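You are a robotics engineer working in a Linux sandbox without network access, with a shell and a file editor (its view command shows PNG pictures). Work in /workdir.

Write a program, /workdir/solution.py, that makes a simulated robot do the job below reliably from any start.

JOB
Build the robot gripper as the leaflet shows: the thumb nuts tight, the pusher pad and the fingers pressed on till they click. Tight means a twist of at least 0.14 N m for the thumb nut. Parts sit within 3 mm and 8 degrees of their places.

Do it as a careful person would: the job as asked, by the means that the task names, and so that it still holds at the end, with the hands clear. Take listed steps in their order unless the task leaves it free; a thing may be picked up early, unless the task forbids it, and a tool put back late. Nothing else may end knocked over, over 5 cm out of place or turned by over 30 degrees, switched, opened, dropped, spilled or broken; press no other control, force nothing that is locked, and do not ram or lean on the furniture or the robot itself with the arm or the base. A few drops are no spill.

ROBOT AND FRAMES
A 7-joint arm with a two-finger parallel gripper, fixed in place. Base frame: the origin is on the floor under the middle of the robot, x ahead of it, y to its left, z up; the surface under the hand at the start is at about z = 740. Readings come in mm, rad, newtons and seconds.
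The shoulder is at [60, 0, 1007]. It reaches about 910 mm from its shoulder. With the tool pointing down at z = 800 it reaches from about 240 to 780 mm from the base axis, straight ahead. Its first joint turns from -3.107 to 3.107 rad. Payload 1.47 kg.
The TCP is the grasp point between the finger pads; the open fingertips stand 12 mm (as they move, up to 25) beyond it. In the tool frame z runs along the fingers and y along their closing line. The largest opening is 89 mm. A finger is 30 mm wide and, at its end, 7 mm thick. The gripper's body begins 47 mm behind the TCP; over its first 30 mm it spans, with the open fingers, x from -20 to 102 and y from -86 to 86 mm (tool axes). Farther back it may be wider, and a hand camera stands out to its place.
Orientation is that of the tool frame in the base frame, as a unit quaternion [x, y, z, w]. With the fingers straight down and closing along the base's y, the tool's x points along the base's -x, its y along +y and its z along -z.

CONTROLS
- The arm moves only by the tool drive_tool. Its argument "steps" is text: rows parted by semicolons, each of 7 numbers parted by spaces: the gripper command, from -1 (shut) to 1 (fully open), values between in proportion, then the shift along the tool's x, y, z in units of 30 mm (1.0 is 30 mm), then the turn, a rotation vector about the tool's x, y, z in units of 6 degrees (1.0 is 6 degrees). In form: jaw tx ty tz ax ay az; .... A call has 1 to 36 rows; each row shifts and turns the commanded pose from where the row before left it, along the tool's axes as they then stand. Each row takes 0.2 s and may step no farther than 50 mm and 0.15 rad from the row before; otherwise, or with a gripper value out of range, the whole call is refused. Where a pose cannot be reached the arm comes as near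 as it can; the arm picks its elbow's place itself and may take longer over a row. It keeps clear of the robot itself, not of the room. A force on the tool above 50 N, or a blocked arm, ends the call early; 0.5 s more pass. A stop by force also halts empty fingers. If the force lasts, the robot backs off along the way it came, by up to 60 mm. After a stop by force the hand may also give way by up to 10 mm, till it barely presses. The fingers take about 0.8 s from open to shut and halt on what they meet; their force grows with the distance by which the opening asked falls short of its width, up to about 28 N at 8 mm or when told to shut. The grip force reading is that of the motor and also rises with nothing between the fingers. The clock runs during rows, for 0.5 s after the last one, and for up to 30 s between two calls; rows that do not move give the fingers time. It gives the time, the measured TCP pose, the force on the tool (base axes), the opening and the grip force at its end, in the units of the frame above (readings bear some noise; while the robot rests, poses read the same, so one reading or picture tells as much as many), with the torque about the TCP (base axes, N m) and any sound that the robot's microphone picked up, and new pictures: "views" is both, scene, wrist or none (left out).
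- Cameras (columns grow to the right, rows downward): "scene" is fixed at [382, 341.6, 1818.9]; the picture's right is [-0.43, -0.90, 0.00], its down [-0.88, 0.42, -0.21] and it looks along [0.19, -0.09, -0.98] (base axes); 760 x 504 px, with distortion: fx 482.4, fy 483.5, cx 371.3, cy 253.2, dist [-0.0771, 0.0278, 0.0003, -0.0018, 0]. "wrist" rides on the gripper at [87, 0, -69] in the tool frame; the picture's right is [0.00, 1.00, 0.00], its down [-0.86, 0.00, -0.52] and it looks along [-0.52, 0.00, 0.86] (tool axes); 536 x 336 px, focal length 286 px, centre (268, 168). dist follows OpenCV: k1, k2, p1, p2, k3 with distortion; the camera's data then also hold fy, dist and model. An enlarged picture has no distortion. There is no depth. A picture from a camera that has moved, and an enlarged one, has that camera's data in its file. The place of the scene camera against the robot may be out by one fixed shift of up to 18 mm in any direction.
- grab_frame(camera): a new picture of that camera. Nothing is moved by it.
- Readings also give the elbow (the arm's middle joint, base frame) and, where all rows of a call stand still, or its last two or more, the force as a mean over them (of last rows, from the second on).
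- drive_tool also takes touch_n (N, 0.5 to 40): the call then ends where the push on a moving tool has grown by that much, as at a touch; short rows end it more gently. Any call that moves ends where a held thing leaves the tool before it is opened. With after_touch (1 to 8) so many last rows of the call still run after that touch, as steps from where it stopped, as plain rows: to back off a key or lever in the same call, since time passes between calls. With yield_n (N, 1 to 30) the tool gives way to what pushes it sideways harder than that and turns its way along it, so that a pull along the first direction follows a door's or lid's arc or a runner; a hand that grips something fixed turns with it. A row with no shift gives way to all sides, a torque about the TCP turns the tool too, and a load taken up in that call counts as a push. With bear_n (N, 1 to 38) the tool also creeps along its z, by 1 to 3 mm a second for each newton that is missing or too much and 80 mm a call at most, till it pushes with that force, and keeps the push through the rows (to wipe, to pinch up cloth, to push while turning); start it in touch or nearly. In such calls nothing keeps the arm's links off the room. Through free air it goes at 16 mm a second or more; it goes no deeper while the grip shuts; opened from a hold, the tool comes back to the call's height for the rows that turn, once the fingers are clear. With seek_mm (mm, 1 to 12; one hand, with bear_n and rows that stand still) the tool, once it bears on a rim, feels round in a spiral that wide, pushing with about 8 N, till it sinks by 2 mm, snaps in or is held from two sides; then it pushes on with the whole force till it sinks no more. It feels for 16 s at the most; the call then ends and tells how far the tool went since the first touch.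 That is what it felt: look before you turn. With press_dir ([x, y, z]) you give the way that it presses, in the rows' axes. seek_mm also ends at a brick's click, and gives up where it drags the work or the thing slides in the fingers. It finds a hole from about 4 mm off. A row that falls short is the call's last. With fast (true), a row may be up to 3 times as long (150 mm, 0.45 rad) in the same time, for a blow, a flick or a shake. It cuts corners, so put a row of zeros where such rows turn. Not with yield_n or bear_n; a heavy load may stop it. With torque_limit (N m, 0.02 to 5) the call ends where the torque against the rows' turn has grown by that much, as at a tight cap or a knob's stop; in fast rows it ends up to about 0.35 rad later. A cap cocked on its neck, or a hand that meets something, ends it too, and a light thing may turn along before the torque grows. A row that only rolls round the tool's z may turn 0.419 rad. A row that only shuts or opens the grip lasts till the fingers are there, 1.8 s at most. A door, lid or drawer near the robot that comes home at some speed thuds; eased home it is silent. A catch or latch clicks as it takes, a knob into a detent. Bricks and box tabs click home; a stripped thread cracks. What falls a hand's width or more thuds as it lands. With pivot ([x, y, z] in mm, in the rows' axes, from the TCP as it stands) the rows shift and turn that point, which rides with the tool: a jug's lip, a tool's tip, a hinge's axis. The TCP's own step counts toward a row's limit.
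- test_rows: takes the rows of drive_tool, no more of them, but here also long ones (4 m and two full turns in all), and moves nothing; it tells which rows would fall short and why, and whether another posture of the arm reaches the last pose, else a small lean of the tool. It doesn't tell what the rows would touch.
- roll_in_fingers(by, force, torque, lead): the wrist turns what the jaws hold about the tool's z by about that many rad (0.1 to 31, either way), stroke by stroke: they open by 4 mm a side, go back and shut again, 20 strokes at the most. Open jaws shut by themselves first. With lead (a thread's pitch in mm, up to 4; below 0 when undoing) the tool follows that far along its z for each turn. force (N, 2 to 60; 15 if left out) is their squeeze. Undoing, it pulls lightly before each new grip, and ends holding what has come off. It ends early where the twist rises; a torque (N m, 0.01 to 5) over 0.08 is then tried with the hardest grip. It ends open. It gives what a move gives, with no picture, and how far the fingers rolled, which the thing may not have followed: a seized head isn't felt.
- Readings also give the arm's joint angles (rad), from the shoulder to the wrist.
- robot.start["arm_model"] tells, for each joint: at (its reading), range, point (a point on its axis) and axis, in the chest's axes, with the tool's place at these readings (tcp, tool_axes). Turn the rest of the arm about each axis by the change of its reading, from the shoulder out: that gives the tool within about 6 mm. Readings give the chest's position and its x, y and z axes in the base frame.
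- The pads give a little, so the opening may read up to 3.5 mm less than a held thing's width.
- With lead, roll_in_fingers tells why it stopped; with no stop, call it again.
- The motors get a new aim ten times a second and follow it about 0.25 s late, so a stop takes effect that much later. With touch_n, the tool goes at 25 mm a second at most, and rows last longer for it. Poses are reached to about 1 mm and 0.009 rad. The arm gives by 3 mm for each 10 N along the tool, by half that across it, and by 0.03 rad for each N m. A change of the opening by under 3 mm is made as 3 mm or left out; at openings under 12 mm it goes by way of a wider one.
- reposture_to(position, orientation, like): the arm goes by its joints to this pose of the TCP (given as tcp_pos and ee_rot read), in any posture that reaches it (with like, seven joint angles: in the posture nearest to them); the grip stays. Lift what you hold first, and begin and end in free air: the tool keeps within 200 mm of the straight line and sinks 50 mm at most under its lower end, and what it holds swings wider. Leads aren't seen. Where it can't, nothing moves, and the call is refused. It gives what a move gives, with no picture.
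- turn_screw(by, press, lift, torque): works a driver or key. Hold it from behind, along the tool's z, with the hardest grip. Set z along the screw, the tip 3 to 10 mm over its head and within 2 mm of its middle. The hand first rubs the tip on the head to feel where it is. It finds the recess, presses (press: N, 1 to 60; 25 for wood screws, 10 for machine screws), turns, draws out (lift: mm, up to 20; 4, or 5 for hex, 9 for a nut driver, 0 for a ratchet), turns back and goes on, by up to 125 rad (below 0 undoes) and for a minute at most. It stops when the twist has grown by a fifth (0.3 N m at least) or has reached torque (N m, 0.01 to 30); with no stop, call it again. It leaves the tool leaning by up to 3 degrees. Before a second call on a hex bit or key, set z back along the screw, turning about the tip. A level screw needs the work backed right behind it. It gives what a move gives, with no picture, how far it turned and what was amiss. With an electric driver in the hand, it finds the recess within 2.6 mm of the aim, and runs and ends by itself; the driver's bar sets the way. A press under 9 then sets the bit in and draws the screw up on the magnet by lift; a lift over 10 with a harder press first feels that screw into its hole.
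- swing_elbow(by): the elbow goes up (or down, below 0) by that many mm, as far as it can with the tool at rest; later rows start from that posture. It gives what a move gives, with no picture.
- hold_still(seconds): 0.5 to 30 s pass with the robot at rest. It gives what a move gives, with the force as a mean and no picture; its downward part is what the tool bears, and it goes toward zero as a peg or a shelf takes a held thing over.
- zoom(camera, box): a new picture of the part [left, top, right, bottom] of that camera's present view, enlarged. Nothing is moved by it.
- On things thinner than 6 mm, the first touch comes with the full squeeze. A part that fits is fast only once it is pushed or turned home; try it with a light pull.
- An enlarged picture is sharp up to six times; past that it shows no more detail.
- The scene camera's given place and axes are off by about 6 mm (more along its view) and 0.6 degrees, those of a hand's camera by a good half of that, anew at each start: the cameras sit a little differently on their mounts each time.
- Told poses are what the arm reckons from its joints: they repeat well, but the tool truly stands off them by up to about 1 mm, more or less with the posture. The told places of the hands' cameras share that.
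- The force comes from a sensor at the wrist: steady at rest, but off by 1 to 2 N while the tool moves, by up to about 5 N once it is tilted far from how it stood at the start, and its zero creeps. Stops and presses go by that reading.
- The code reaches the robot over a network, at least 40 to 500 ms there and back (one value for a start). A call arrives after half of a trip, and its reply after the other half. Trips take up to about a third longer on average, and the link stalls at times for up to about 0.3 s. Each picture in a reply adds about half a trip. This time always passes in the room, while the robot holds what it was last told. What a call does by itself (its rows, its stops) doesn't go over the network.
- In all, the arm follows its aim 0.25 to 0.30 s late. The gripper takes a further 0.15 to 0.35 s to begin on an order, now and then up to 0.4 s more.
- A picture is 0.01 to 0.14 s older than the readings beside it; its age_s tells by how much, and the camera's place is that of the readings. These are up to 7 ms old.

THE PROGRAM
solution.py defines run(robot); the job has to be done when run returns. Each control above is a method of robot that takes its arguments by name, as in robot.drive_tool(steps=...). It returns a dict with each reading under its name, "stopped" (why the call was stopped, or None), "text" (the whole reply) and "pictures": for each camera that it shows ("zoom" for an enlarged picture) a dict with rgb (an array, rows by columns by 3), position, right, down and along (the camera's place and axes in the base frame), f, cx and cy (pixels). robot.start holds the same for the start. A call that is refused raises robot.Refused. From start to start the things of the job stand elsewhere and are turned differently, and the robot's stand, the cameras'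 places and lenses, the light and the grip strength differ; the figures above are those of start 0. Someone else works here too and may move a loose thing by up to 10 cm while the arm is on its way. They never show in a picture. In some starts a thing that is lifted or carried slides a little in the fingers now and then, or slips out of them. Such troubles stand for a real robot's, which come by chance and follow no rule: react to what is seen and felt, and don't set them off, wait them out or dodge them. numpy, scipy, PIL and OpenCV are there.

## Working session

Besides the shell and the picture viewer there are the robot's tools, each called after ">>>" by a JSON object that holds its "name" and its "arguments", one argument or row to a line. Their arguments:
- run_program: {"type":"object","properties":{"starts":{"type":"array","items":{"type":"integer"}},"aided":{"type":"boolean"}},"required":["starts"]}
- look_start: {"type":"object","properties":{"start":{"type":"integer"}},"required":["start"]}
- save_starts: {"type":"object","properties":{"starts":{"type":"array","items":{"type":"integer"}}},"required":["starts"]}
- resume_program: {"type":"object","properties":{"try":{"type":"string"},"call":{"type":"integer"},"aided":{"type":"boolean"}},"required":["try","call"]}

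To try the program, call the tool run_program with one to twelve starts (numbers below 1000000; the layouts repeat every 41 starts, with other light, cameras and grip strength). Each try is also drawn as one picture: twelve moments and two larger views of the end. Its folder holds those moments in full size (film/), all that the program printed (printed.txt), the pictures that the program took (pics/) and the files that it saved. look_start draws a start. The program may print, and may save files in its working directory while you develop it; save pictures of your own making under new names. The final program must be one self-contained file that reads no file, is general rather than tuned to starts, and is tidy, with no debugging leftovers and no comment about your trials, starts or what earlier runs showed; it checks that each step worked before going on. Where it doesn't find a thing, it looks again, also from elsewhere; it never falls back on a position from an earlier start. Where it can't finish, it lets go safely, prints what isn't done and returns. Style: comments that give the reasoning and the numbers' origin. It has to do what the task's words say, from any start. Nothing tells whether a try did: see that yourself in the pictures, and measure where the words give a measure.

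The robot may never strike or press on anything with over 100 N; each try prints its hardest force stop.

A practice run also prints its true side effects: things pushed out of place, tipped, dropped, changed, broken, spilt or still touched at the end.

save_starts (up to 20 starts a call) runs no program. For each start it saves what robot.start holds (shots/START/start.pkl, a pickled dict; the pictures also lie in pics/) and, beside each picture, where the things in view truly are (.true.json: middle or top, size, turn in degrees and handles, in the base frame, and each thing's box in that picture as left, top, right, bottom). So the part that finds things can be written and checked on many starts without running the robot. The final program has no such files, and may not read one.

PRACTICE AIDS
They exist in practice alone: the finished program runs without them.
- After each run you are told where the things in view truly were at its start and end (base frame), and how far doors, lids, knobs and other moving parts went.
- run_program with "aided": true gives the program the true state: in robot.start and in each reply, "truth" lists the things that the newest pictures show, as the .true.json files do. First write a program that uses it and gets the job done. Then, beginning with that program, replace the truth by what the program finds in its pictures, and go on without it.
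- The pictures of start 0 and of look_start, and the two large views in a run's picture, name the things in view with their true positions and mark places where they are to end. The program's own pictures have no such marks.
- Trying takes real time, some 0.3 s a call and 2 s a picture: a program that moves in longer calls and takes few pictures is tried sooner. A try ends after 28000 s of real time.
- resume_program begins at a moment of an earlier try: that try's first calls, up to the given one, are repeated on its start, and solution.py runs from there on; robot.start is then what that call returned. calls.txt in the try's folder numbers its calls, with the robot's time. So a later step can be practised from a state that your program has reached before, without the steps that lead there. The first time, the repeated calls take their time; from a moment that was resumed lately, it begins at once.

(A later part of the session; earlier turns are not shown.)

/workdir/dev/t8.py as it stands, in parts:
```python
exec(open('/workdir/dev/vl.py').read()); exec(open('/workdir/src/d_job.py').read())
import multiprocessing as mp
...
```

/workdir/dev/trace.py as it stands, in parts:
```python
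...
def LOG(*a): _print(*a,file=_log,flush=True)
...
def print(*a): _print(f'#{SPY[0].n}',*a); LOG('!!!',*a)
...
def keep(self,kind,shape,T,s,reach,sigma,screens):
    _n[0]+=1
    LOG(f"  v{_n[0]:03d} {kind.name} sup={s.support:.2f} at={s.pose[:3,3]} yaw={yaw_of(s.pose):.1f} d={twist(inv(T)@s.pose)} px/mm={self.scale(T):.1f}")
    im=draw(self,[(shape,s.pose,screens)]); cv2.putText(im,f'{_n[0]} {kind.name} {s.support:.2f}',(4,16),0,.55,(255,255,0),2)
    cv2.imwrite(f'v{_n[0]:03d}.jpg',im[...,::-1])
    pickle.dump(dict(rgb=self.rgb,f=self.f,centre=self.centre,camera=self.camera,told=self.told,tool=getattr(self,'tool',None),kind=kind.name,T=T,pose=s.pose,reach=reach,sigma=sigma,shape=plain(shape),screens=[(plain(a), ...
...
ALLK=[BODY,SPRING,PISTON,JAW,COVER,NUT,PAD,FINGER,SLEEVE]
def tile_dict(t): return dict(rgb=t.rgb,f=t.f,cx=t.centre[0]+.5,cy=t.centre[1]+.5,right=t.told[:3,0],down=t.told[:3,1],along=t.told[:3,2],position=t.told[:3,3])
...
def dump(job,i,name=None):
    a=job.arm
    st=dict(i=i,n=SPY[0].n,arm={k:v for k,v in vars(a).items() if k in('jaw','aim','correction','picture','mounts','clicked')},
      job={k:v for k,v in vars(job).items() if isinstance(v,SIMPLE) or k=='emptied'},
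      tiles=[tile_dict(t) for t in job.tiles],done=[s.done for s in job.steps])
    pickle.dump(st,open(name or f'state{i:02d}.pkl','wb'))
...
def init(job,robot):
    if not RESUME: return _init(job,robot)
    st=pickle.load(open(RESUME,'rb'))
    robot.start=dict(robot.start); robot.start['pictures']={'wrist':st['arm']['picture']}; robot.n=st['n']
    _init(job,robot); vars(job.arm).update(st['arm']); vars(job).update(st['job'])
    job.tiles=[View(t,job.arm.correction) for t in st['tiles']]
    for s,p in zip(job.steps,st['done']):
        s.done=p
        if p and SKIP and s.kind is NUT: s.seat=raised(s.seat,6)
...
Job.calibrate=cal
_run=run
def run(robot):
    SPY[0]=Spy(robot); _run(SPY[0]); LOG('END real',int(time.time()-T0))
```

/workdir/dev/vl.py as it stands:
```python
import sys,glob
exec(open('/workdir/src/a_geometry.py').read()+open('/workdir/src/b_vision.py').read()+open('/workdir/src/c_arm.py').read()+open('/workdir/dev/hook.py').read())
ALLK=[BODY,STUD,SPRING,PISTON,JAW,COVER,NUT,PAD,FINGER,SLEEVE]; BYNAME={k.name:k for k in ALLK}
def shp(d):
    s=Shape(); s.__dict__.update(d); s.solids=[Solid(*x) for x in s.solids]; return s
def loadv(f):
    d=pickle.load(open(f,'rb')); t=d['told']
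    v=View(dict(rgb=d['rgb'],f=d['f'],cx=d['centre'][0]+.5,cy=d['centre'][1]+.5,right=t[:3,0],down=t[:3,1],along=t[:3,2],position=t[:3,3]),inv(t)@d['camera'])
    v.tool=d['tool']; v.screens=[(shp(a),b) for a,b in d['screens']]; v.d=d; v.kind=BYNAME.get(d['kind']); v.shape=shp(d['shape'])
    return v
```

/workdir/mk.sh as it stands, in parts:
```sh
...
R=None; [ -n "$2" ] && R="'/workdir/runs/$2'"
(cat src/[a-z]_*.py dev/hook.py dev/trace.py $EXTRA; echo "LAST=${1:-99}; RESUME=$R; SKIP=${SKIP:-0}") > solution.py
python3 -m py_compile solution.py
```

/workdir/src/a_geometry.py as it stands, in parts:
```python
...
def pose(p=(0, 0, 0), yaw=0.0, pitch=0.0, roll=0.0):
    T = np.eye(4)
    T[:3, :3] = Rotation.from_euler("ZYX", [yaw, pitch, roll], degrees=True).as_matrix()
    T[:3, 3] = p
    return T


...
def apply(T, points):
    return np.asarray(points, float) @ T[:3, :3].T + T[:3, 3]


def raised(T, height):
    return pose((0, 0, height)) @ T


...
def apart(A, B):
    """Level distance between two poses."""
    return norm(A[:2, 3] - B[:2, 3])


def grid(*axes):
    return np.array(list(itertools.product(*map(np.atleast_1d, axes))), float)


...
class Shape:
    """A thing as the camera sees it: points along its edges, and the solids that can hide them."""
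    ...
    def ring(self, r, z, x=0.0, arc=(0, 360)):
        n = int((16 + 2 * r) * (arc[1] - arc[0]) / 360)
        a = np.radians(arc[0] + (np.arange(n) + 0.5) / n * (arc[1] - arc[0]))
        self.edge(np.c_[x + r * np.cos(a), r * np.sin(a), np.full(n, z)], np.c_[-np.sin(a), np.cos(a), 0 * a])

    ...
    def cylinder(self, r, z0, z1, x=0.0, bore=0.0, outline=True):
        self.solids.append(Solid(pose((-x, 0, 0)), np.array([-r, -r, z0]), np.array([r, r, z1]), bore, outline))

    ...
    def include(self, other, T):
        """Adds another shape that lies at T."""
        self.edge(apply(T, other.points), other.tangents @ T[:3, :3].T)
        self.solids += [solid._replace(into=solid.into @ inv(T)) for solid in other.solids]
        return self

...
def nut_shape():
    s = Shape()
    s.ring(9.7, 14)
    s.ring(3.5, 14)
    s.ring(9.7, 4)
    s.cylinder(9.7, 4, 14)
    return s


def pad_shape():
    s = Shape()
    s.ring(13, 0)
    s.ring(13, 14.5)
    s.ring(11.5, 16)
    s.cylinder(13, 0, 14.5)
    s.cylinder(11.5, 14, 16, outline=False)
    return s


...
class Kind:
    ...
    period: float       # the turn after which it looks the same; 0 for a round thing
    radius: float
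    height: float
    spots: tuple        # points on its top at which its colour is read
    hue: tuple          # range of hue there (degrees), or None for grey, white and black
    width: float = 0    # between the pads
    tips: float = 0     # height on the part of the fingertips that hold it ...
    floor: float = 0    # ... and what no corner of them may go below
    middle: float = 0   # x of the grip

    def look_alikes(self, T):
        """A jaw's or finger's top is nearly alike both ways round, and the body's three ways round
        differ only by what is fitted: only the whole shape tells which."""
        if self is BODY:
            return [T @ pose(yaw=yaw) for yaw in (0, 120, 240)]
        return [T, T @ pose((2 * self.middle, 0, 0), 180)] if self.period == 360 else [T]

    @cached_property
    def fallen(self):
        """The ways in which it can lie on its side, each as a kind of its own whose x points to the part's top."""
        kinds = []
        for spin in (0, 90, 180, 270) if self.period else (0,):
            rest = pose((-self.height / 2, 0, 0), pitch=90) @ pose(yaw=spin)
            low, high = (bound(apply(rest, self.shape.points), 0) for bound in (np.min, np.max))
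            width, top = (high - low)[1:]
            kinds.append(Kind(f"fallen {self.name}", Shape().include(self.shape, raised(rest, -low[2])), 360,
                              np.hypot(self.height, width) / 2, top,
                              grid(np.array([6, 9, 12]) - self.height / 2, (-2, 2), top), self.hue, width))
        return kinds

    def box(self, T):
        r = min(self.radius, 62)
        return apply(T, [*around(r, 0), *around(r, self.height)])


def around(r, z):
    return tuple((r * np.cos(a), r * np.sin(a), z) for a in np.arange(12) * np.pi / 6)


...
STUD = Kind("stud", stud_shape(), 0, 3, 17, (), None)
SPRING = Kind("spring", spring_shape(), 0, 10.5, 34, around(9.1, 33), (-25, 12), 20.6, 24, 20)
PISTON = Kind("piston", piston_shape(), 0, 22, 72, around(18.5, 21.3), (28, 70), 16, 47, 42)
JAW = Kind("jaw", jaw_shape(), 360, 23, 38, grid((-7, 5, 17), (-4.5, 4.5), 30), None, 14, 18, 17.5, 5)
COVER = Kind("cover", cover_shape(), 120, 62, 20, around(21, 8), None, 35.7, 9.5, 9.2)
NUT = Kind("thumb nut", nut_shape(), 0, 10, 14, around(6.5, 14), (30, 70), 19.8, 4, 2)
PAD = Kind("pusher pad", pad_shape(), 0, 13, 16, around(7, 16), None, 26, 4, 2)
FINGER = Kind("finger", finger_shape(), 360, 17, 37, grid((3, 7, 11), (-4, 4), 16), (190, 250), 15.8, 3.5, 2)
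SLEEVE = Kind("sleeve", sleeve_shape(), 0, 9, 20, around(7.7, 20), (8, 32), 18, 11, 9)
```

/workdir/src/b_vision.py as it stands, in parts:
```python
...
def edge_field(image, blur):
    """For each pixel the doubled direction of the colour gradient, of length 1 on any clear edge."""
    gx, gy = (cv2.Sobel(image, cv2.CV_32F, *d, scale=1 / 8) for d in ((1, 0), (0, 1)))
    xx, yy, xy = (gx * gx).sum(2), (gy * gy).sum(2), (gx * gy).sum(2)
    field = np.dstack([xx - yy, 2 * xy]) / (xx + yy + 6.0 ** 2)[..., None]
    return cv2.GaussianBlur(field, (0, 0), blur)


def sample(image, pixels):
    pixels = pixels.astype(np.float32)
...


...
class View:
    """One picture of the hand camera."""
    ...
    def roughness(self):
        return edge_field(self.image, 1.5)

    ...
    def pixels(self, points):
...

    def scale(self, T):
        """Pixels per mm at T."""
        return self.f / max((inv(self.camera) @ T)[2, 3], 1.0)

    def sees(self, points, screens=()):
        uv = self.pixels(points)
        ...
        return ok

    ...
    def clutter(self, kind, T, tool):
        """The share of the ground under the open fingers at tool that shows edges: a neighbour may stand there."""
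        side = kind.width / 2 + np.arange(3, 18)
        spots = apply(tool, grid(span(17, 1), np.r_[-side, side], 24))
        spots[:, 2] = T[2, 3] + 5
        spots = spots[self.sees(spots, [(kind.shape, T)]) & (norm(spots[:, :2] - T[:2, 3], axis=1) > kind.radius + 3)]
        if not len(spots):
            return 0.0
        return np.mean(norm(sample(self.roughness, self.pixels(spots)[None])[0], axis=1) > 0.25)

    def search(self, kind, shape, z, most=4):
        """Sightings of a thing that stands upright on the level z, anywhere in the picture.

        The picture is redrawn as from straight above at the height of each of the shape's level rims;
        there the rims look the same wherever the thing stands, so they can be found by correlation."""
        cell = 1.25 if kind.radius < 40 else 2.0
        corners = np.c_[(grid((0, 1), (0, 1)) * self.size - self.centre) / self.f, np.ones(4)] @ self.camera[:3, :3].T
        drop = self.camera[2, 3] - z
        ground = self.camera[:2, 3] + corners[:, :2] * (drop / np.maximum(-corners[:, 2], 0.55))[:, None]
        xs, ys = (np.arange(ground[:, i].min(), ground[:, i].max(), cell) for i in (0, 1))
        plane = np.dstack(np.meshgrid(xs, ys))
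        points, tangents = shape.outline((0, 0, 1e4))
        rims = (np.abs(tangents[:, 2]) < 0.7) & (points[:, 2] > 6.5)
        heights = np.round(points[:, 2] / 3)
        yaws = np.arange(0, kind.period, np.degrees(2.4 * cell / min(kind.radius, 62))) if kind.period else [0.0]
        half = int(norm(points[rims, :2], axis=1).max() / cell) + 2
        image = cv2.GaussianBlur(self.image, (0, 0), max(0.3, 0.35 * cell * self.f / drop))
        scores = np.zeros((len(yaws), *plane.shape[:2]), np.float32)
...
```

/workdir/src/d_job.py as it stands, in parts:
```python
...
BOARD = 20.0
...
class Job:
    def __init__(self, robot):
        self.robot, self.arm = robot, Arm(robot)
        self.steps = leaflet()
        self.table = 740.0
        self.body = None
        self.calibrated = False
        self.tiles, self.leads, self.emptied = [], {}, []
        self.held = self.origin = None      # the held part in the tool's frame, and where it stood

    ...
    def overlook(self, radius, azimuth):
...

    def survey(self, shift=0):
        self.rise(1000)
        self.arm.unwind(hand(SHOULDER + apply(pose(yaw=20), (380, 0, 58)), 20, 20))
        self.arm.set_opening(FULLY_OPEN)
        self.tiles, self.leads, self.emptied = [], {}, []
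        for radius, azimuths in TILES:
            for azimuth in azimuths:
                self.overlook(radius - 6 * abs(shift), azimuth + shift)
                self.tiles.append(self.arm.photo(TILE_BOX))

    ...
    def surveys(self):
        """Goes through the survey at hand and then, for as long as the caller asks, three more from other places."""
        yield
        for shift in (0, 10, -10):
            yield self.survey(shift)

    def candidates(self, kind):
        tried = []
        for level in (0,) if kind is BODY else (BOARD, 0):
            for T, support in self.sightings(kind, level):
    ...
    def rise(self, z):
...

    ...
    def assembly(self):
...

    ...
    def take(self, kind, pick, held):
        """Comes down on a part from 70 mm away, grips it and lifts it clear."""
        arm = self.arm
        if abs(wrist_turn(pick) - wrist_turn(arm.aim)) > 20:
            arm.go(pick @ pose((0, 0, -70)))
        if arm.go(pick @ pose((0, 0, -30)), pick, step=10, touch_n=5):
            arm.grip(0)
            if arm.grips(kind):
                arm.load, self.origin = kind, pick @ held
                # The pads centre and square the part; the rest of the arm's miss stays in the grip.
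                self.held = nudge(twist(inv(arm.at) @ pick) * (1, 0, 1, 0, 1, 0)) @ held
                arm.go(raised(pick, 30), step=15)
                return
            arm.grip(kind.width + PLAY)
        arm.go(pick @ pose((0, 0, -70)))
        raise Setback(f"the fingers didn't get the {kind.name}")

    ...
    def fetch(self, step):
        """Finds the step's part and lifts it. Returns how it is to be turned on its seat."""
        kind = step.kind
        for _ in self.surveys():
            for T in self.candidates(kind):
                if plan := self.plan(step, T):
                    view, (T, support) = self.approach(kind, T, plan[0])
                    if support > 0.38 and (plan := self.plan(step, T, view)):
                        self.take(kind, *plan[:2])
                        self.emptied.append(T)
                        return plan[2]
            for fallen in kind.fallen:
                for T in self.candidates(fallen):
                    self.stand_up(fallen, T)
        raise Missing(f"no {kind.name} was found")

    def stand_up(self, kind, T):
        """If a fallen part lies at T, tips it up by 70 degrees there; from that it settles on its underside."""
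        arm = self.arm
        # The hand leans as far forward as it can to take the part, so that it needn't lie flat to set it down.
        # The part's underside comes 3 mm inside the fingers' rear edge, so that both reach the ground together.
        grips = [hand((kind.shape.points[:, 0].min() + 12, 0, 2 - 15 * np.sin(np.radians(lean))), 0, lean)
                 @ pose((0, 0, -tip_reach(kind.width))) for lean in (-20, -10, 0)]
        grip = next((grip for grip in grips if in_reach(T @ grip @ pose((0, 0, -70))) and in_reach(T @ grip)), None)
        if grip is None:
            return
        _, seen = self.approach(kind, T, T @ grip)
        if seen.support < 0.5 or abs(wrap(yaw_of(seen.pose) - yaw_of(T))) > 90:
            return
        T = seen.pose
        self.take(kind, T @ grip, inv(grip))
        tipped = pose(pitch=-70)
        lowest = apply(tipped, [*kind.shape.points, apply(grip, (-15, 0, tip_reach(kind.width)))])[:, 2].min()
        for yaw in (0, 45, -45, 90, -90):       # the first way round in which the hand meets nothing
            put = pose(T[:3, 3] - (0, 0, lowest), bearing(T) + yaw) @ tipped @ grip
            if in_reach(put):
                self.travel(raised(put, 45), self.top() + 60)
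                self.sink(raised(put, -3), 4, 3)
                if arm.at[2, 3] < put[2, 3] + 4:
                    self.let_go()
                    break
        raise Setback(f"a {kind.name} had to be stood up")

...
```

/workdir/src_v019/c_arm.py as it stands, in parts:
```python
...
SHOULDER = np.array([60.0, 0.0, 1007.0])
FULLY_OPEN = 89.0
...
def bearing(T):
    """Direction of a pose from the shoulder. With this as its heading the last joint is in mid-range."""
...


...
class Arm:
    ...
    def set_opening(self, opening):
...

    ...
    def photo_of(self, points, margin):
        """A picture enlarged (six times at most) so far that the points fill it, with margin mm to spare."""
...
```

```bash
cat /tmp/bash_jobs.1000/62ef8bab76b7/std{out,err} | cut -c1-130
```

```text
2
time per tile 387.58449420061976
== runs/022_start11
 spring     [600. 246.] yaw=-0 U@20:0.98 U@0:0.92 1@0:0.39
 spring     [785. -27.] yaw=-170 1@20:0.72
 spring     [849. 241.] yaw=99 1@20:0.69 1@0:0.40
 spring     [414. 380.] yaw=-83 1@20:0.60 1@0:0.49 U@20:0.37
 spring     [477.   2.] yaw=-16 1@0:0.53
 spring     [446. -58.] yaw=138 1@0:0.48 1@20:0.41
 spring     [796.  32.] yaw=-64 1@0:0.45
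 spring     [440. 210.] yaw=-11 1@20:0.44
 spring     [525. -29.] yaw=-13 1@0:0.40 1@20:0.40
 spring     [ 798. -163.] yaw=-76 1@20:0.40 1@0:0.37
 spring     [546. 243.] yaw=52 1@0:0.36
 spring     [806.  10.] yaw=18 1@0:0.36
 spring     [813. 221.] yaw=180 1@0:0.35
 piston     [815.  51.] yaw=-156 1@0:0.51
 piston     [413. 382.] yaw=-172 1@20:0.47
 piston     [800. 194.] yaw=-175 1@0:0.41 1@20:0.38
 piston     [828. 174.] yaw=-0 U@0:0.38
 piston     [415. 402.] yaw=-81 1@20:0.36
 piston     [834. -33.] yaw=-0 U@0:0.35
 jaw        [433. 218.] yaw=171 1@20:0.79 1@0:0.67 3@0:0.67 3@20:0.65
 jaw        [419. 386.] yaw=-82 U@20:0.77 U@0:0.64 1@0:0.50 4@20:0.47 3@20:0.46 1@20:0.44
 jaw        [ 807. -102.] yaw=9 1@0:0.63 4@0:0.59 4@20:0.48 3@0:0.46 1@20:0.46
 jaw        [410. 285.] yaw=-154 4@0:0.58 4@20:0.49 3@20:0.44 1@0:0.43 1@20:0.41 U@20:0.38
 jaw        [755. 177.] yaw=11 1@20:0.55 3@20:0.52
 jaw        [821. 190.] yaw=8 2@0:0.54 3@20:0.50 2@20:0.48 4@20:0.42 3@0:0.42 U@0:0.41
 jaw        [817. 167.] yaw=38 1@20:0.53 3@0:0.51 1@0:0.50 3@20:0.46 2@20:0.41
 jaw        [848. -78.] yaw=-174 4@0:0.52
 jaw        [769.  92.] yaw=8 4@0:0.51 2@0:0.49 4@20:0.36
 jaw        [774.  56.] yaw=9 2@0:0.49 4@0:0.47 1@0:0.46 2@20:0.41
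 jaw        [803. -81.] yaw=10 4@20:0.48 1@0:0.47 2@0:0.46 2@20:0.46 3@20:0.45 1@20:0.41
 jaw        [832.  60.] yaw=19 4@20:0.47 3@0:0.43 4@0:0.42 1@0:0.35
 jaw        [497. -14.] yaw=172 3@20:0.47 3@0:0.37
 jaw        [461. 621.] yaw=-144 3@0:0.47 1@0:0.44
 jaw        [839.   4.] yaw=9 3@20:0.45
 jaw        [796. -43.] yaw=10 3@20:0.45 3@0:0.40
 jaw        [504. 248.] yaw=141 U@20:0.44
 jaw        [785.  79.] yaw=-7 2@20:0.44 4@20:0.38
 jaw        [811.  49.] yaw=-161 2@20:0.44 2@0:0.41
 jaw        [879. 118.] yaw=-82 U@0:0.44
 jaw        [ 476. -207.] yaw=-28 3@0:0.41 3@20:0.41
 jaw        [825. 127.] yaw=7 1@0:0.41
 jaw        [ 517. -109.] yaw=-133 3@0:0.41 U@0:0.37
 jaw        [543. -60.] yaw=137 4@20:0.40
 jaw        [806. 213.] yaw=105 3@0:0.39
 jaw        [ 849. -117.] yaw=-171 4@20:0.38
 jaw        [814. -39.] yaw=-172 1@0:0.37
 jaw        [409. 619.] yaw=53 2@0:0.37
 jaw        [803. 192.] yaw=83 3@20:0.37
 jaw        [637. 378.] yaw=-173 2@0:0.37 4@0:0.36
 jaw        [497. 268.] yaw=-111 1@20:0.37
 jaw        [557. -45.] yaw=-31 1@20:0.36 3@0:0.36
 jaw        [828. -96.] yaw=9 4@20:0.36
 jaw        [427.  16.] yaw=-30 4@20:0.36
 jaw        [472. -24.] yaw=46 3@0:0.35
 jaw        [ 808. -123.] yaw=-10 U@20:0.35
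 thumb nut  [ 629. -390.] yaw=-0 U@0:0.97 U@20:0.94 1@20:0.53 1@0:0.37
 thumb nut  [ 584. -214.] yaw=85 1@20:0.88 1@0:0.76 U@0:0.57 U@20:0.56
 thumb nut  [514. 238.] yaw=57 1@0:0.81 1@20:0.60 U@20:0.41
 thumb nut  [852. 250.] yaw=101 1@0:0.74 1@20:0.71
 thumb nut  [504. -97.] yaw=-72 1@0:0.72 1@20:0.65 U@0:0.37 U@20:0.36
 thumb nut  [619. 455.] yaw=99 1@20:0.70 1@0:0.69
 thumb nut  [446. 212.] yaw=-8 1@0:0.66 1@20:0.52
 thumb nut  [803. 159.] yaw=38 1@20:0.66
 thumb nut  [770.  75.] yaw=2 1@20:0.65 1@0:0.60
 thumb nut  [829. -66.] yaw=-172 1@20:0.64
 thumb nut  [ 609. -297.] yaw=-0 U@20:0.61 1@0:0.54 U@0:0.51 1@20:0.45
 thumb nut  [ 835. -104.] yaw=-172 1@20:0.60 1@0:0.57
 thumb nut  [ 614. -179.] yaw=14 1@0:0.59 1@20:0.55
 thumb nut  [500. 259.] yaw=-129 1@20:0.58 U@20:0.36
 thumb nut  [ 498. -301.] yaw=-58 1@0:0.58
 thumb nut  [540. 238.] yaw=137 1@0:0.57 1@20:0.47
 thumb nut  [877. 111.] yaw=-0 U@20:0.55 U@0:0.49 1@20:0.45 1@0:0.45
 thumb nut  [446. 236.] yaw=0 1@0:0.53
 thumb nut  [604. 372.] yaw=-81 1@0:0.52 1@20:0.42
 thumb nut  [414. 370.] yaw=-86 1@0:0.52 U@0:0.48 U@20:0.47 1@20:0.45
 thumb nut  [436. -59.] yaw=-135 1@20:0.51 1@0:0.47
 thumb nut  [775.  53.] yaw=29 1@0:0.50 1@20:0.47
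 thumb nut  [599. 250.] yaw=-86 1@20:0.50
 thumb nut  [815. 200.] yaw=-16 1@0:0.49
 thumb nut  [538. 208.] yaw=-36 1@0:0.49
 thumb nut  [421. 393.] yaw=99 1@20:0.48 U@0:0.47 U@20:0.43
 thumb nut  [528.   3.] yaw=-102 1@20:0.47 1@0:0.46
 thumb nut  [803. -88.] yaw=-0 U@0:0.47 1@0:0.44
 thumb nut  [563. 364.] yaw=-0 U@0:0.47
 thumb nut  [ 442. -317.] yaw=-3 1@0:0.45 1@20:0.44
 thumb nut  [798.  74.] yaw=-0 U@20:0.43
 thumb nut  [488. 279.] yaw=-0 U@0:0.43
 thumb nut  [535. 393.] yaw=-143 1@0:0.42
 thumb nut  [881.  90.] yaw=-0 U@20:0.38
 pusher pad [416. 378.] yaw=8 1@20:0.69 1@0:0.64 U@20:0.43 U@0:0.39
 pusher pad [492. 271.] yaw=-0 U@20:0.61 U@0:0.53 1@0:0.45
 pusher pad [515. 243.] yaw=-132 1@0:0.60
 pusher pad [831. 172.] yaw=-12 1@20:0.59 U@0:0.43 U@20:0.40
 pusher pad [825. 197.] yaw=7 1@0:0.59 U@20:0.50 U@0:0.49
 pusher pad [477.   7.] yaw=95 1@20:0.56 1@0:0.41
 pusher pad [418. 297.] yaw=25 1@0:0.55
 pusher pad [801. -66.] yaw=-0 U@0:0.52
 pusher pad [ 506. -106.] yaw=-0 U@0:0.50 U@20:0.48
 pusher pad [447. 211.] yaw=168 1@20:0.48
 pusher pad [442. 237.] yaw=170 1@0:0.46
 pusher pad [523.   4.] yaw=78 1@20:0.45 1@0:0.37
 pusher pad [905. -33.] yaw=-0 U@0:0.44 U@20:0.38
 pusher pad [557. 364.] yaw=-30 1@0:0.43 U@20:0.37 U@0:0.37
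 pusher pad [860.  15.] yaw=-169 1@0:0.43
 pusher pad [806. 198.] yaw=172 1@20:0.43
 pusher pad [506. 605.] yaw=-150 1@20:0.43
 pusher pad [791. -45.] yaw=103 1@20:0.42 1@0:0.39 U@0:0.36
 pusher pad [443. -57.] yaw=-134 1@20:0.42 1@0:0.41
 pusher pad [783. 110.] yaw=67 1@0:0.41
 pusher pad [811. -45.] yaw=12 1@0:0.40
 pusher pad [842. -28.] yaw=-0 U@0:0.40
 pusher pad [771.  30.] yaw=-124 1@20:0.39
 pusher pad [752. 170.] yaw=170 1@20:0.39
 pusher pad [827.  37.] yaw=-0 U@20:0.39
 pusher pad [779.  63.] yaw=13 1@0:0.38
 pusher pad [870. 124.] yaw=-2 1@0:0.37
 pusher pad [247. 468.] yaw=90 1@20:0.37
 pusher pad [420. 398.] yaw=-0 U@0:0.37
 pusher pad [271. 424.] yaw=93 1@0:0.36
 pusher pad [183. 393.] yaw=90 1@0:0.36
 pusher pad [ 271. -351.] yaw=89 1@0:0.36
 pusher pad [533. -28.] yaw=-10 1@0:0.35
 finger     [ 378. -203.] yaw=-31 3@0:0.84 1@20:0.77 1@0:0.71 3@20:0.66 2@0:0.58 4@20:0.58
 finger     [ 468. -410.] yaw=86 2@20:0.83 2@0:0.64 1@0:0.60 U@20:0.56 1@20:0.51 U@0:0.45
 finger     [ 448. -323.] yaw=84 2@20:0.81 1@0:0.66 3@20:0.59 3@0:0.56 U@20:0.55 4@20:0.55
 finger     [417. 382.] yaw=-81 3@20:0.65 1@0:0.62 3@0:0.62 4@0:0.58 U@20:0.54 U@0:0.49
 finger     [ 446. -344.] yaw=-96 2@20:0.64 4@20:0.62 2@0:0.49 4@0:0.49
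 finger     [ 467. -431.] yaw=-94 2@20:0.62 4@20:0.61 2@0:0.51 4@0:0.50
 finger     [441. 218.] yaw=-6 3@20:0.54 3@0:0.42 1@0:0.41 1@20:0.39
 finger     [831. -77.] yaw=-87 3@20:0.54 2@20:0.51 2@0:0.51 3@0:0.51 4@20:0.39
 finger     [842. 247.] yaw=9 1@0:0.52 1@20:0.51 U@0:0.49 U@20:0.48 4@0:0.43 4@20:0.43
 finger     [509. 236.] yaw=-124 4@0:0.51 2@20:0.37 2@0:0.37
 finger     [ 797. -114.] yaw=-80 1@20:0.50
 finger     [420. 221.] yaw=173 3@20:0.48 2@0:0.48 4@0:0.46 3@0:0.44 1@0:0.44 1@20:0.43
 finger     [788. -56.] yaw=99 1@20:0.48 3@20:0.48
 finger     [519. -27.] yaw=-18 1@20:0.47 1@0:0.41 2@20:0.40 3@20:0.37
 finger     [820. 195.] yaw=-2 2@20:0.46
 finger     [457.  67.] yaw=106 1@0:0.46
 finger     [766. 234.] yaw=-161 U@0:0.45 U@20:0.42
 finger     [833. -40.] yaw=100 4@20:0.44
 finger     [837. -59.] yaw=103 4@0:0.43
 finger     [460. -44.] yaw=-129 1@20:0.43 2@0:0.42 4@0:0.37
 finger     [523.  15.] yaw=77 2@20:0.42 3@0:0.37
 finger     [ 385. -185.] yaw=-25 2@20:0.41
 finger     [481. -19.] yaw=-109 U@0:0.41
 finger     [797.  54.] yaw=178 4@0:0.40 U@20:0.37
 finger     [435. 393.] yaw=7 4@0:0.40 2@0:0.38
 finger     [500. 268.] yaw=131 U@20:0.39
 finger     [812. 138.] yaw=-85 2@0:0.39 2@20:0.36
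 finger     [ 804. -165.] yaw=26 3@20:0.38
 finger     [ 800. -140.] yaw=-77 3@0:0.38 3@20:0.37
 finger     [ 834. -113.] yaw=94 3@20:0.37 3@0:0.36
 finger     [864. 244.] yaw=10 2@0:0.36
 finger     [849. 100.] yaw=119 4@20:0.35
 sleeve     [ 548. -405.] yaw=-0 U@20:0.99 U@0:0.98 1@0:0.44 1@20:0.43
 sleeve     [ 503. -302.] yaw=-0 U@20:0.98 U@0:0.92 1@0:0.43 1@20:0.39
 sleeve     [ 484. -211.] yaw=149 1@20:0.94 1@0:0.71 U@0:0.42 U@20:0.41
 sleeve     [424. 396.] yaw=100 1@0:0.64 1@20:0.61 U@0:0.45 U@20:0.36
 sleeve     [589. 250.] yaw=177 1@0:0.57 1@20:0.43
 sleeve     [ 609. -297.] yaw=-0 U@0:0.57
 sleeve     [415. 375.] yaw=-89 1@20:0.56 1@0:0.52
 sleeve     [493. 276.] yaw=142 1@0:0.54 1@20:0.50 U@0:0.36 U@20:0.35
 sleeve     [786.  92.] yaw=100 1@20:0.52
 sleeve     [608. 232.] yaw=-52 1@0:0.52 U@20:0.36
 sleeve     [541. 238.] yaw=-0 U@0:0.49 U@20:0.45 1@0:0.37
 sleeve     [524.   9.] yaw=-104 1@0:0.43 1@20:0.38
 sleeve     [432. 225.] yaw=-3 1@20:0.43 1@0:0.38
 sleeve     [530. -26.] yaw=-103 1@20:0.42 1@0:0.40
 sleeve     [452. -50.] yaw=-132 1@20:0.41 1@0:0.39
 sleeve     [ 795. -154.] yaw=100 1@20:0.40 1@0:0.37
 sleeve     [904. -58.] yaw=-0 U@0:0.38
 sleeve     [872. 101.] yaw=-0 U@0:0.37
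 sleeve     [ 506. -101.] yaw=-130 1@20:0.35
== runs/022_start13
 spring     [593. 263.] yaw=-0 U@20:0.97 U@0:0.91 1@20:0.41 1@0:0.40
 spring     [463. 447.] yaw=-101 1@0:0.62 1@20:0.52
 spring     [571.  84.] yaw=114 1@0:0.56
 spring     [435. 360.] yaw=57 1@20:0.51 1@0:0.46
 spring     [791.  53.] yaw=108 1@20:0.46
 spring     [462. 320.] yaw=-0 U@0:0.45 U@20:0.41
 spring     [484.  90.] yaw=145 1@0:0.43 1@20:0.42
 spring     [517.  18.] yaw=-95 1@20:0.42 1@0:0.42
 spring     [ 522. -145.] yaw=-0 U@0:0.38
 spring     [542.  94.] yaw=-155 1@0:0.37 1@20:0.37
 jaw        [461. 451.] yaw=-100 U@20:0.85 U@0:0.64 1@0:0.57 1@20:0.44 3@0:0.38 3@20:0.37
 jaw        [775. -75.] yaw=172 1@0:0.60 1@20:0.53 4@20:0.47 3@0:0.45 3@20:0.37
 jaw        [441. 352.] yaw=-125 4@20:0.50 4@0:0.44 3@20:0.42 1@0:0.37
 jaw        [ 792. -113.] yaw=171 2@20:0.46 4@0:0.42 1@0:0.37
 jaw        [805. -27.] yaw=-105 3@0:0.46 3@20:0.39 2@20:0.36
 jaw        [774. -97.] yaw=-24 2@0:0.46 3@20:0.39
 jaw        [783.  55.] yaw=10 2@20:0.46 2@0:0.43 3@20:0.42 3@0:0.39 1@20:0.37 4@0:0.36
 jaw        [797. 107.] yaw=161 4@0:0.44 2@20:0.41 4@20:0.37
 jaw        [532.  68.] yaw=-154 3@0:0.43 1@0:0.43 3@20:0.40
 jaw        [853. -41.] yaw=81 3@0:0.43
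 jaw        [802.  62.] yaw=171 1@0:0.43 2@0:0.35
 jaw        [789.  76.] yaw=-19 4@0:0.42
 jaw        [820.   8.] yaw=174 3@0:0.41
 jaw        [460. 326.] yaw=-41 3@0:0.41
 jaw        [750. -76.] yaw=-96 U@0:0.41
 jaw        [ 746. -114.] yaw=81 U@0:0.41 1@0:0.36
 jaw        [521. 219.] yaw=35 2@20:0.40
 jaw        [795. 212.] yaw=-16 1@20:0.40
 jaw        [769.  -3.] yaw=-88 4@0:0.40
 jaw        [476. 654.] yaw=-152 3@0:0.39
 jaw        [509. -39.] yaw=55 4@20:0.39 3@0:0.38 2@20:0.37
 jaw        [ 854. -183.] yaw=-156 4@0:0.39
 jaw        [473. 476.] yaw=-100 1@20:0.39 3@20:0.36
 jaw        [420. 254.] yaw=-116 1@0:0.39 3@0:0.36
 jaw        [555.  77.] yaw=27 1@20:0.38
 jaw        [595.  99.] yaw=25 3@0:0.38
 jaw        [800.  35.] yaw=173 3@20:0.38
 jaw        [628. 379.] yaw=169 U@20:0.37
 jaw        [428. 365.] yaw=-124 2@0:0.37
 jaw        [515.  60.] yaw=-162 3@20:0.37
 jaw        [878. 189.] yaw=98 3@0:0.37
 jaw        [860. 191.] yaw=80 U@20:0.35
 thumb nut  [ 538. -347.] yaw=-0 U@0:0.97 U@20:0.87 1@20:0.56 1@0:0.55
 thumb nut  [ 512. -231.] yaw=-0 U@0:0.87 U@20:0.84 1@0:0.60 1@20:0.47
 thumb nut  [ 520. -147.] yaw=-0 U@20:0.80 U@0:0.78 1@20:0.53 1@0:0.50
 thumb nut  [431. 359.] yaw=147 1@20:0.68 1@0:0.39
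 thumb nut  [458. 439.] yaw=-101 1@20:0.67 1@0:0.66
 thumb nut  [ 417. -254.] yaw=1 1@20:0.61
 thumb nut  [459. 361.] yaw=56 1@20:0.58
 thumb nut  [522. 148.] yaw=111 1@0:0.57 1@20:0.57 U@20:0.42 U@0:0.41
 thumb nut  [517. 234.] yaw=55 1@0:0.56 1@20:0.53 U@0:0.36
 thumb nut  [466. 459.] yaw=83 1@0:0.56 1@20:0.50
 thumb nut  [534. 222.] yaw=41 1@0:0.55
 thumb nut  [635. 378.] yaw=-101 1@0:0.54 1@20:0.48
 thumb nut  [861. -49.] yaw=173 1@20:0.50
 thumb nut  [583.  86.] yaw=23 1@0:0.49 1@20:0.43
 thumb nut  [558. 358.] yaw=138 1@0:0.46 1@20:0.44
 thumb nut  [884. 106.] yaw=-0 U@0:0.45 U@20:0.45 1@0:0.37
 thumb nut  [587. 381.] yaw=-0 U@0:0.44
 thumb nut  [ 567. -138.] yaw=-0 1@0:0.43 1@20:0.42
 thumb nut  [498. 214.] yaw=-8 1@0:0.42
 thumb nut  [ 578. -378.] yaw=-88 1@0:0.41 1@20:0.41
 thumb nut  [805. -32.] yaw=-0 U@0:0.39
 thumb nut  [512.  -2.] yaw=-102 1@0:0.37
 thumb nut  [578. 423.] yaw=28 1@20:0.37
 thumb nut  [ 451. -353.] yaw=-108 1@0:0.37
 thumb nut  [ 359. -197.] yaw=100 1@20:0.36
 pusher pad [426. 263.] yaw=65 1@0:0.72 1@20:0.71
 pusher pad [466. 320.] yaw=-0 U@20:0.60 1@0:0.45 U@0:0.38
 pusher pad [802. -32.] yaw=-0 U@0:0.50
 pusher pad [ 747. -114.] yaw=171 1@20:0.49 1@0:0.46
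 pusher pad [514.  10.] yaw=-94 1@20:0.49 1@0:0.39
 pusher pad [756. -91.] yaw=-0 U@20:0.48
 pusher pad [856. -48.] yaw=-10 1@0:0.47 U@0:0.42 U@20:0.40 1@20:0.38
 pusher pad [460. 440.] yaw=-102 1@0:0.47 1@20:0.43 U@20:0.37
 pusher pad [484. 203.] yaw=-54 1@20:0.46 1@0:0.39
 pusher pad [518. -46.] yaw=145 1@20:0.46 1@0:0.43
 pusher pad [484.  91.] yaw=56 1@20:0.45 1@0:0.44
 pusher pad [544.  73.] yaw=22 1@20:0.44 1@0:0.41
 pusher pad [883. 165.] yaw=-0 U@20:0.44 U@0:0.36
 pusher pad [827. 151.] yaw=-14 1@0:0.43 1@20:0.38
 pusher pad [631. 379.] yaw=-101 1@0:0.43 1@20:0.39
 pusher pad [517.  76.] yaw=83 1@0:0.43 1@20:0.38
 pusher pad [ 272. -331.] yaw=-92 1@0:0.42
 pusher pad [510.  56.] yaw=-31 1@0:0.42 U@20:0.39 U@0:0.38
 pusher pad [507. 653.] yaw=-157 1@20:0.42
 pusher pad [447. 362.] yaw=57 1@20:0.41
 pusher pad [514. 176.] yaw=-0 U@20:0.41 U@0:0.37
 pusher pad [527. 151.] yaw=-0 U@20:0.40
 pusher pad [771.  53.] yaw=14 1@20:0.40
 pusher pad [240. 490.] yaw=91 1@0:0.39
 pusher pad [271. 445.] yaw=92 1@0:0.39
 pusher pad [429.  23.] yaw=-0 U@20:0.38
 pusher pad [463. 459.] yaw=78 1@0:0.37
 pusher pad [566.  83.] yaw=22 1@20:0.36
 pusher pad [771. -32.] yaw=-90 1@20:0.36
 finger     [ 355. -341.] yaw=153 2@20:0.90 2@0:0.72 4@20:0.61 1@0:0.61 1@20:0.57 3@0:0.56
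 finger     [ 376. -249.] yaw=71 4@20:0.76 3@0:0.54 1@0:0.53 U@20:0.50 4@0:0.50 1@20:0.48
 finger     [ 348. -185.] yaw=-171 3@20:0.74 3@0:0.56 1@0:0.54 1@20:0.48 2@0:0.43 4@0:0.41
 finger     [466. 450.] yaw=79 3@0:0.59 1@20:0.55 4@0:0.50 1@0:0.46 U@0:0.45 2@0:0.43
 finger     [428. 372.] yaw=147 4@0:0.50 3@0:0.46 3@20:0.42 U@0:0.36
 finger     [ 371. -356.] yaw=-29 2@0:0.50
 finger     [ 369. -269.] yaw=-108 2@20:0.48 4@20:0.48 4@0:0.38
 finger     [512.  66.] yaw=128 U@20:0.45 U@0:0.42
 finger     [757. -43.] yaw=82 4@20:0.44 4@0:0.41
 finger     [788.  39.] yaw=-58 3@0:0.44 3@20:0.44 U@0:0.37
 finger     [442. 356.] yaw=-34 4@20:0.42
 finger     [490.  88.] yaw=141 1@20:0.42 4@20:0.38
 finger     [520.  20.] yaw=85 1@20:0.42 2@20:0.38 1@0:0.37
 finger     [555.  78.] yaw=21 4@20:0.42 4@0:0.39 2@0:0.38 1@0:0.36 1@20:0.35 2@20:0.35
 finger     [758. -94.] yaw=175 4@0:0.42 2@0:0.39 2@20:0.38
 finger     [792.  72.] yaw=-4 2@0:0.41 3@20:0.39 4@20:0.39
 finger     [560. 111.] yaw=-67 U@20:0.39
 finger     [795. 201.] yaw=76 4@20:0.38
 finger     [589. 102.] yaw=16 3@0:0.35
 sleeve     [ 458. -350.] yaw=-0 U@20:0.99 U@0:0.95 1@0:0.38
 sleeve     [ 420. -254.] yaw=-0 U@20:0.98 U@0:0.93
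 sleeve     [ 419. -198.] yaw=-65 1@20:0.95 1@0:0.67 U@20:0.50 U@0:0.49
 sleeve     [435. 361.] yaw=146 1@0:0.61 1@20:0.60
 sleeve     [463. 441.] yaw=-102 1@0:0.60 1@20:0.59
 sleeve     [ 519. -148.] yaw=-0 U@20:0.56 U@0:0.53
 sleeve     [581. 266.] yaw=154 1@0:0.43
 sleeve     [827. 140.] yaw=74 1@0:0.42 1@20:0.41
 sleeve     [560.  76.] yaw=-63 1@20:0.41 1@0:0.37
 sleeve     [520.  10.] yaw=-93 1@0:0.40 1@20:0.39
 sleeve     [481.  91.] yaw=143 1@20:0.39
 sleeve     [521.  59.] yaw=-0 U@0:0.36
 piston     [ 356. -347.] yaw=153 1@0:0.47
 piston     [455. 462.] yaw=-100 1@0:0.45
 piston     [ 776. -104.] yaw=171 1@0:0.45 1@20:0.42
 piston     [487. 440.] yaw=-11 1@0:0.40 1@20:0.40
 piston     [523. 223.] yaw=-0 U@0:0.36

real	19m23.809s
user	33m36.260s
sys	0m6.745s
```

View /tmp/m.png

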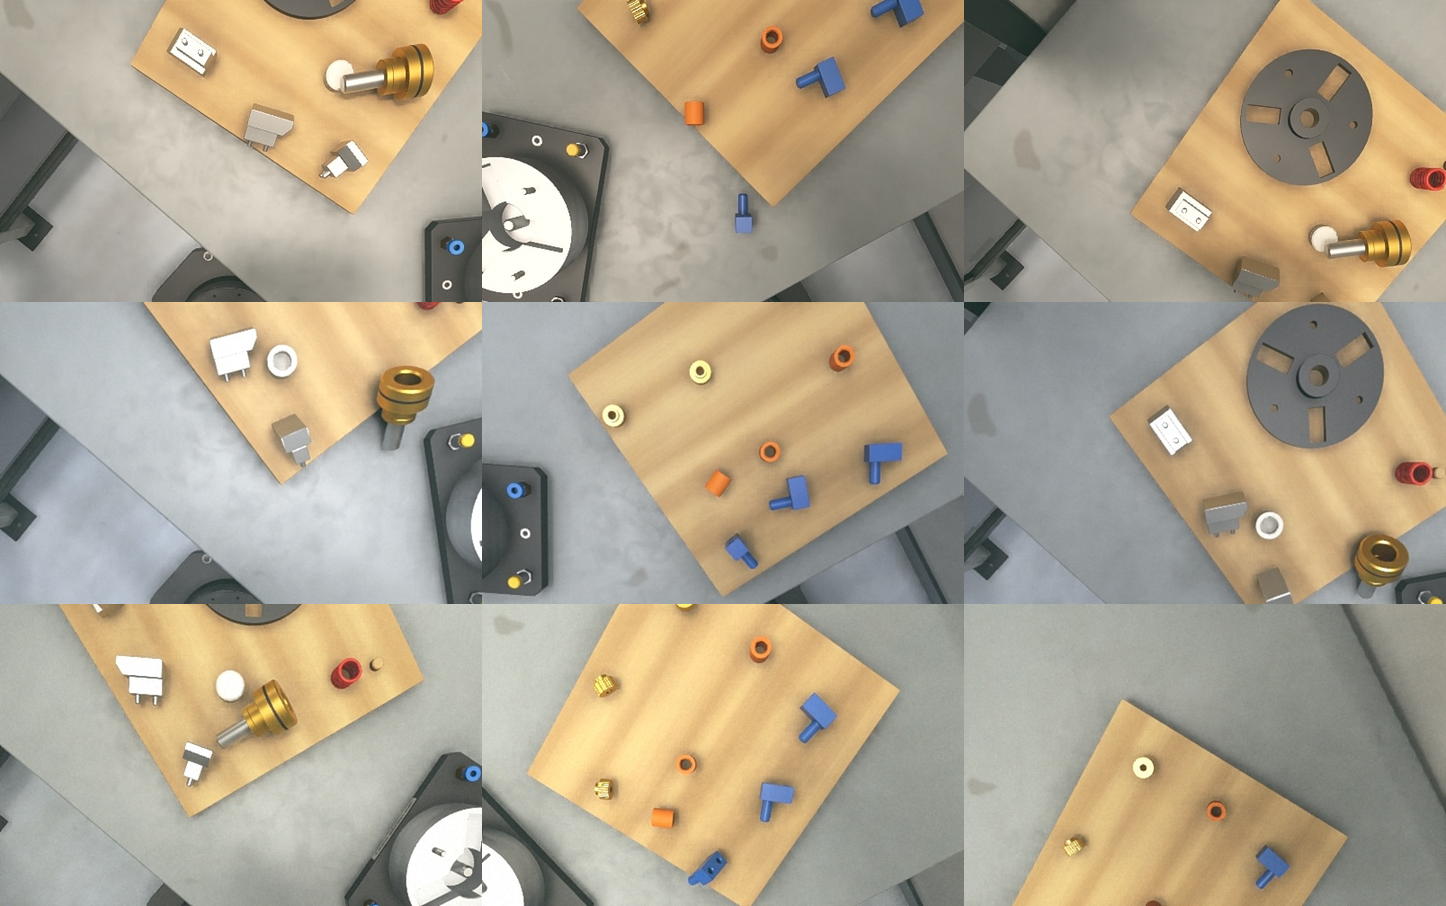

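```bash
cd /workdir && python3 - <<'E'
p='src/a_geometry.py'; s=open(p).read()
a=s.index('    @cached_property\n    def fallen'); b=s.index('    def box(self')
s=s[:a]+'''    @cached_property
    def fallen(self):
        """The ways in which it can lie, each as a kind of its own whose x points to the part's top."""
        kinds = []
        for tilt, spin in self.rests:
            rest = pose(pitch=tilt) @ pose((0, 0, -self.height / 2), spin)
            low, high = (bound(apply(rest, self.shape.points), 0) for bound in (np.min, np.max))
            length, width, top = high - low
            spots = apply(raised(rest, -low[2]), grid((-2, 2), (-2, 2), (6, 9, 12)))
            kinds.append(Kind(f"fallen {self.name}", Shape().include(self.shape, raised(rest, -low[2])),
                              360 * (tilt < 180), np.hypot(length, width) / 2, top,
                              spots if tilt < 180 else self.spots, self.hue, width))
        return kinds

'''+s[b:]
s=s.replace("    middle: float = 0   # x of the grip\n","    middle: float = 0   # x of the grip\n    rests: tuple = ()   # (tilt, turn about its own z) in which it can lie when it has fallen over\n")
s=s.replace("(-25, 12), 20.6, 24, 20)","(-25, 12), 20.6, 24, 20, rests=[(90, 0)])")
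s=s.replace("(28, 70), 16, 47, 42)","(28, 70), 16, 47, 42, rests=[(90, 0), (106, 0)])")
s=s.replace("None, 14, 18, 17.5, 5)","None, 14, 18, 17.5, 5,\n           rests=[(90, 0), (90, 180), *grid((90, 109), (90, 270))])")
s=s.replace("(30, 70), 19.8, 4, 2)","(30, 70), 19.8, 4, 2, rests=[(90, 0), (180, 0)])")
s=s.replace("None, 26, 4, 2)","None, 26, 4, 2, rests=[(90, 0), (180, 0)])")
s=s.replace("15.8, 3.5, 2)","15.8, 3.5, 2,\n              rests=grid(90, (0, 90, 180, 270)))")
s=s.replace("(8, 32), 18, 11, 9)","(8, 32), 18, 11, 9, rests=[(90, 0)])")
s=s.replace("    s.cylinder(9.7, 4, 14)\n","    s.cylinder(9.7, 4, 14)\n    s.ring(6.5, 0)\n    s.ring(3.5, 0)\n    s.cylinder(6.5, 0, 4.5)\n")
s=s.replace("    s.ring(13, 0)\n","    s.ring(13, 0)\n    s.ring(8.4, 0)\n")
open(p,'w').write(s)

p='src/b_vision.py'; s=open(p).read()
s=s.replace('''        return edge_field(self.image, 1.5)''','''        return norm(edge_field(self.image, 1.5), axis=2)''')
s=s.replace("np.mean(norm(sample(self.roughness, self.pixels(spots)[None])[0], axis=1) > 0.25)","np.mean(sample(self.roughness, self.pixels(spots)[None]) > 0.25)")
s=s.replace('''    def scale(self, T):''','''    def ground(self, pixels, z):
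        """Where the pixels' rays meet the level z; flat rays are cut short."""
        rays = np.c_[(pixels - self.centre) / self.f, np.ones(len(pixels))] @ self.camera[:3, :3].T
        return self.camera[:3, 3] + rays * ((self.camera[2, 3] - z) / np.maximum(-rays[:, 2:], 0.55))

    def scale(self, T):''')
a=s.index("        corners = np.c_[(grid"); b=s.index("        xs, ys = ")
s=s[:a]+"        ground, drop = self.ground(grid((0, 1), (0, 1)) * self.size, z), self.camera[2, 3] - z\n"+s[b:]
s=s.replace('''    def search(self''','''    def changes(self, before, z):
        """Points on the level z where there are edges that an earlier picture from the same place lacks."""
        fresh = (self.roughness > 0.3) & (cv2.dilate(before.roughness, np.ones((7, 7), np.uint8)) < 0.25)
        density = cv2.GaussianBlur(fresh.astype(np.float32), (0, 0), 12)
        peaks = (density == cv2.dilate(density, np.ones((41, 41), np.uint8))) & (density > 0.05)
        return self.ground(np.argwhere(peaks)[:, ::-1], z)

    def search(self''')
open(p,'w').write(s)

p='src/d_job.py'; s=open(p).read()
s=s.replace('''            for fallen in kind.fallen:
                for T in self.candidates(fallen):
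                    self.stand_up(fallen, T)
''','')
s=s.replace('''            yield self.survey(shift)
''','''            self.survey(shift)
            if not shift:
                self.check_strays()
            yield
''')
s=s.replace('''    def stand_up(self''','''    def check_strays(self):
        """Looks closely at whatever has turned up since the survey before, in case it has fallen over."""
        kinds = list(dict.fromkeys(step.kind for step in self.steps if not step.done))
        checked = []
        for before, tile in zip(self.known if self.body is not None else [], self.tiles):
            for T in map(pose, tile.changes(before, self.table + BOARD + 10)):
                hidden = not tile.sees([T[:3, 3]], [(self.assembly(), self.body)])[0]
                if hidden or apart(T, self.body) < 90 or any(apart(T, C) < 30 for C in checked):
                    continue
                checked.append(T)
                self.overlook_at(T)
                view = self.arm.photo_of(apply(T, around(45, 0)), 0)
                # Most parts land upright, so a lying shape has to fit clearly better.
                readings = [(s.support + 0.1 * (way is kind), way, s.pose)
                            for kind in kinds for way in (kind, *kind.fallen) for level in (BOARD, 0)
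                            for s in view.search(way, way.shape, self.table + level, 1) if apart(s.pose, T) < 35]
                for merit, way, W in sorted(readings, key=lambda reading: -reading[0])[:3]:
                    if merit < 0.55 or way in kinds:
                        break
                    self.stand_up(way, W)
        self.known = self.tiles

    def stand_up(self''')
s=s.replace('''                    self.rise(1000)
                    self.arm.set_opening(FULLY_OPEN)
                    self.overlook(apart(T, pose(SHOULDER)), bearing(T))
''','''                    self.overlook_at(T)
''')
s=s.replace('''    def survey(self''','''    def overlook_at(self, T):
        self.rise(1000)
        self.arm.set_opening(FULLY_OPEN)
        self.overlook(apart(T, pose(SHOULDER)), bearing(T))

    def survey(self''')
s=s.replace("        self.held = self.origin = None","        self.known = []\n        self.held = self.origin = None")
s=s.replace('''        arm = self.arm
        # The hand leans as far''','''        arm = self.arm
        T = T if kind.period else pose(T[:3, 3], bearing(T) + 90)
        # The hand leans as far''')
s=s.replace("pitch=-70","pitch=-75").replace("by 70 degrees","by 75 degrees")
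open(p,'w').write(s)

p='dev/trace.py'; s=open(p).read()
s=s.replace("tiles=[tile_dict(t) for t in job.tiles],","tiles=[tile_dict(t) for t in job.tiles],known=[tile_dict(t) for t in job.known],")
s=s.replace("    for s,p in zip(job.steps,st['done']):","    job.known=[View(t,job.arm.correction) for t in st.get('known',[])]\n    for s,p in zip(job.steps,st['done']):")
s=s.replace("_run=run\n",'''_search=View.search; FOUND=[]
def search(v,kind,shape,z,most=4):
    r=_search(v,kind,shape,z,most)
    if most==1:
        if FOUND and FOUND[0][0] is not v: FOUND.clear()
        FOUND.extend((v,kind,z,s) for s in r)
        if kind is SLEEVE.fallen[-1] and z<750 and FOUND:
            F=sorted(FOUND,key=lambda f:-f[3].support)[:4]
            LOG('stray',F[0][3].pose[:2,3].round(),' | '.join(f"{k.name}{[i for K in ALLK for i,x in enumerate(K.fallen) if x is k]}@{z-740:.0f} {s.support:.2f}" for _,k,z,s in F))
            keep(v,F[0][1],F[0][1].shape,F[0][3].pose,F[0][3],0,None,[])
    return r
View.search=search
_run=run
''')
open(p,'w').write(s)
E
python3 - <<'E'
import pickle,glob,json,sys
sys.argv=['x']
exec(open('/workdir/dev/vl.py').read())
import os
print(sorted(os.listdir('/workdir/runs/022_start11/pics'))[:6])
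E
grep -c . runs/022_start11/calls.txt
```

```text
['000_scene.json', '000_scene.png', '000_wrist.json', '000_wrist.png', '004_zoom.json', '004_zoom.png']
164
```

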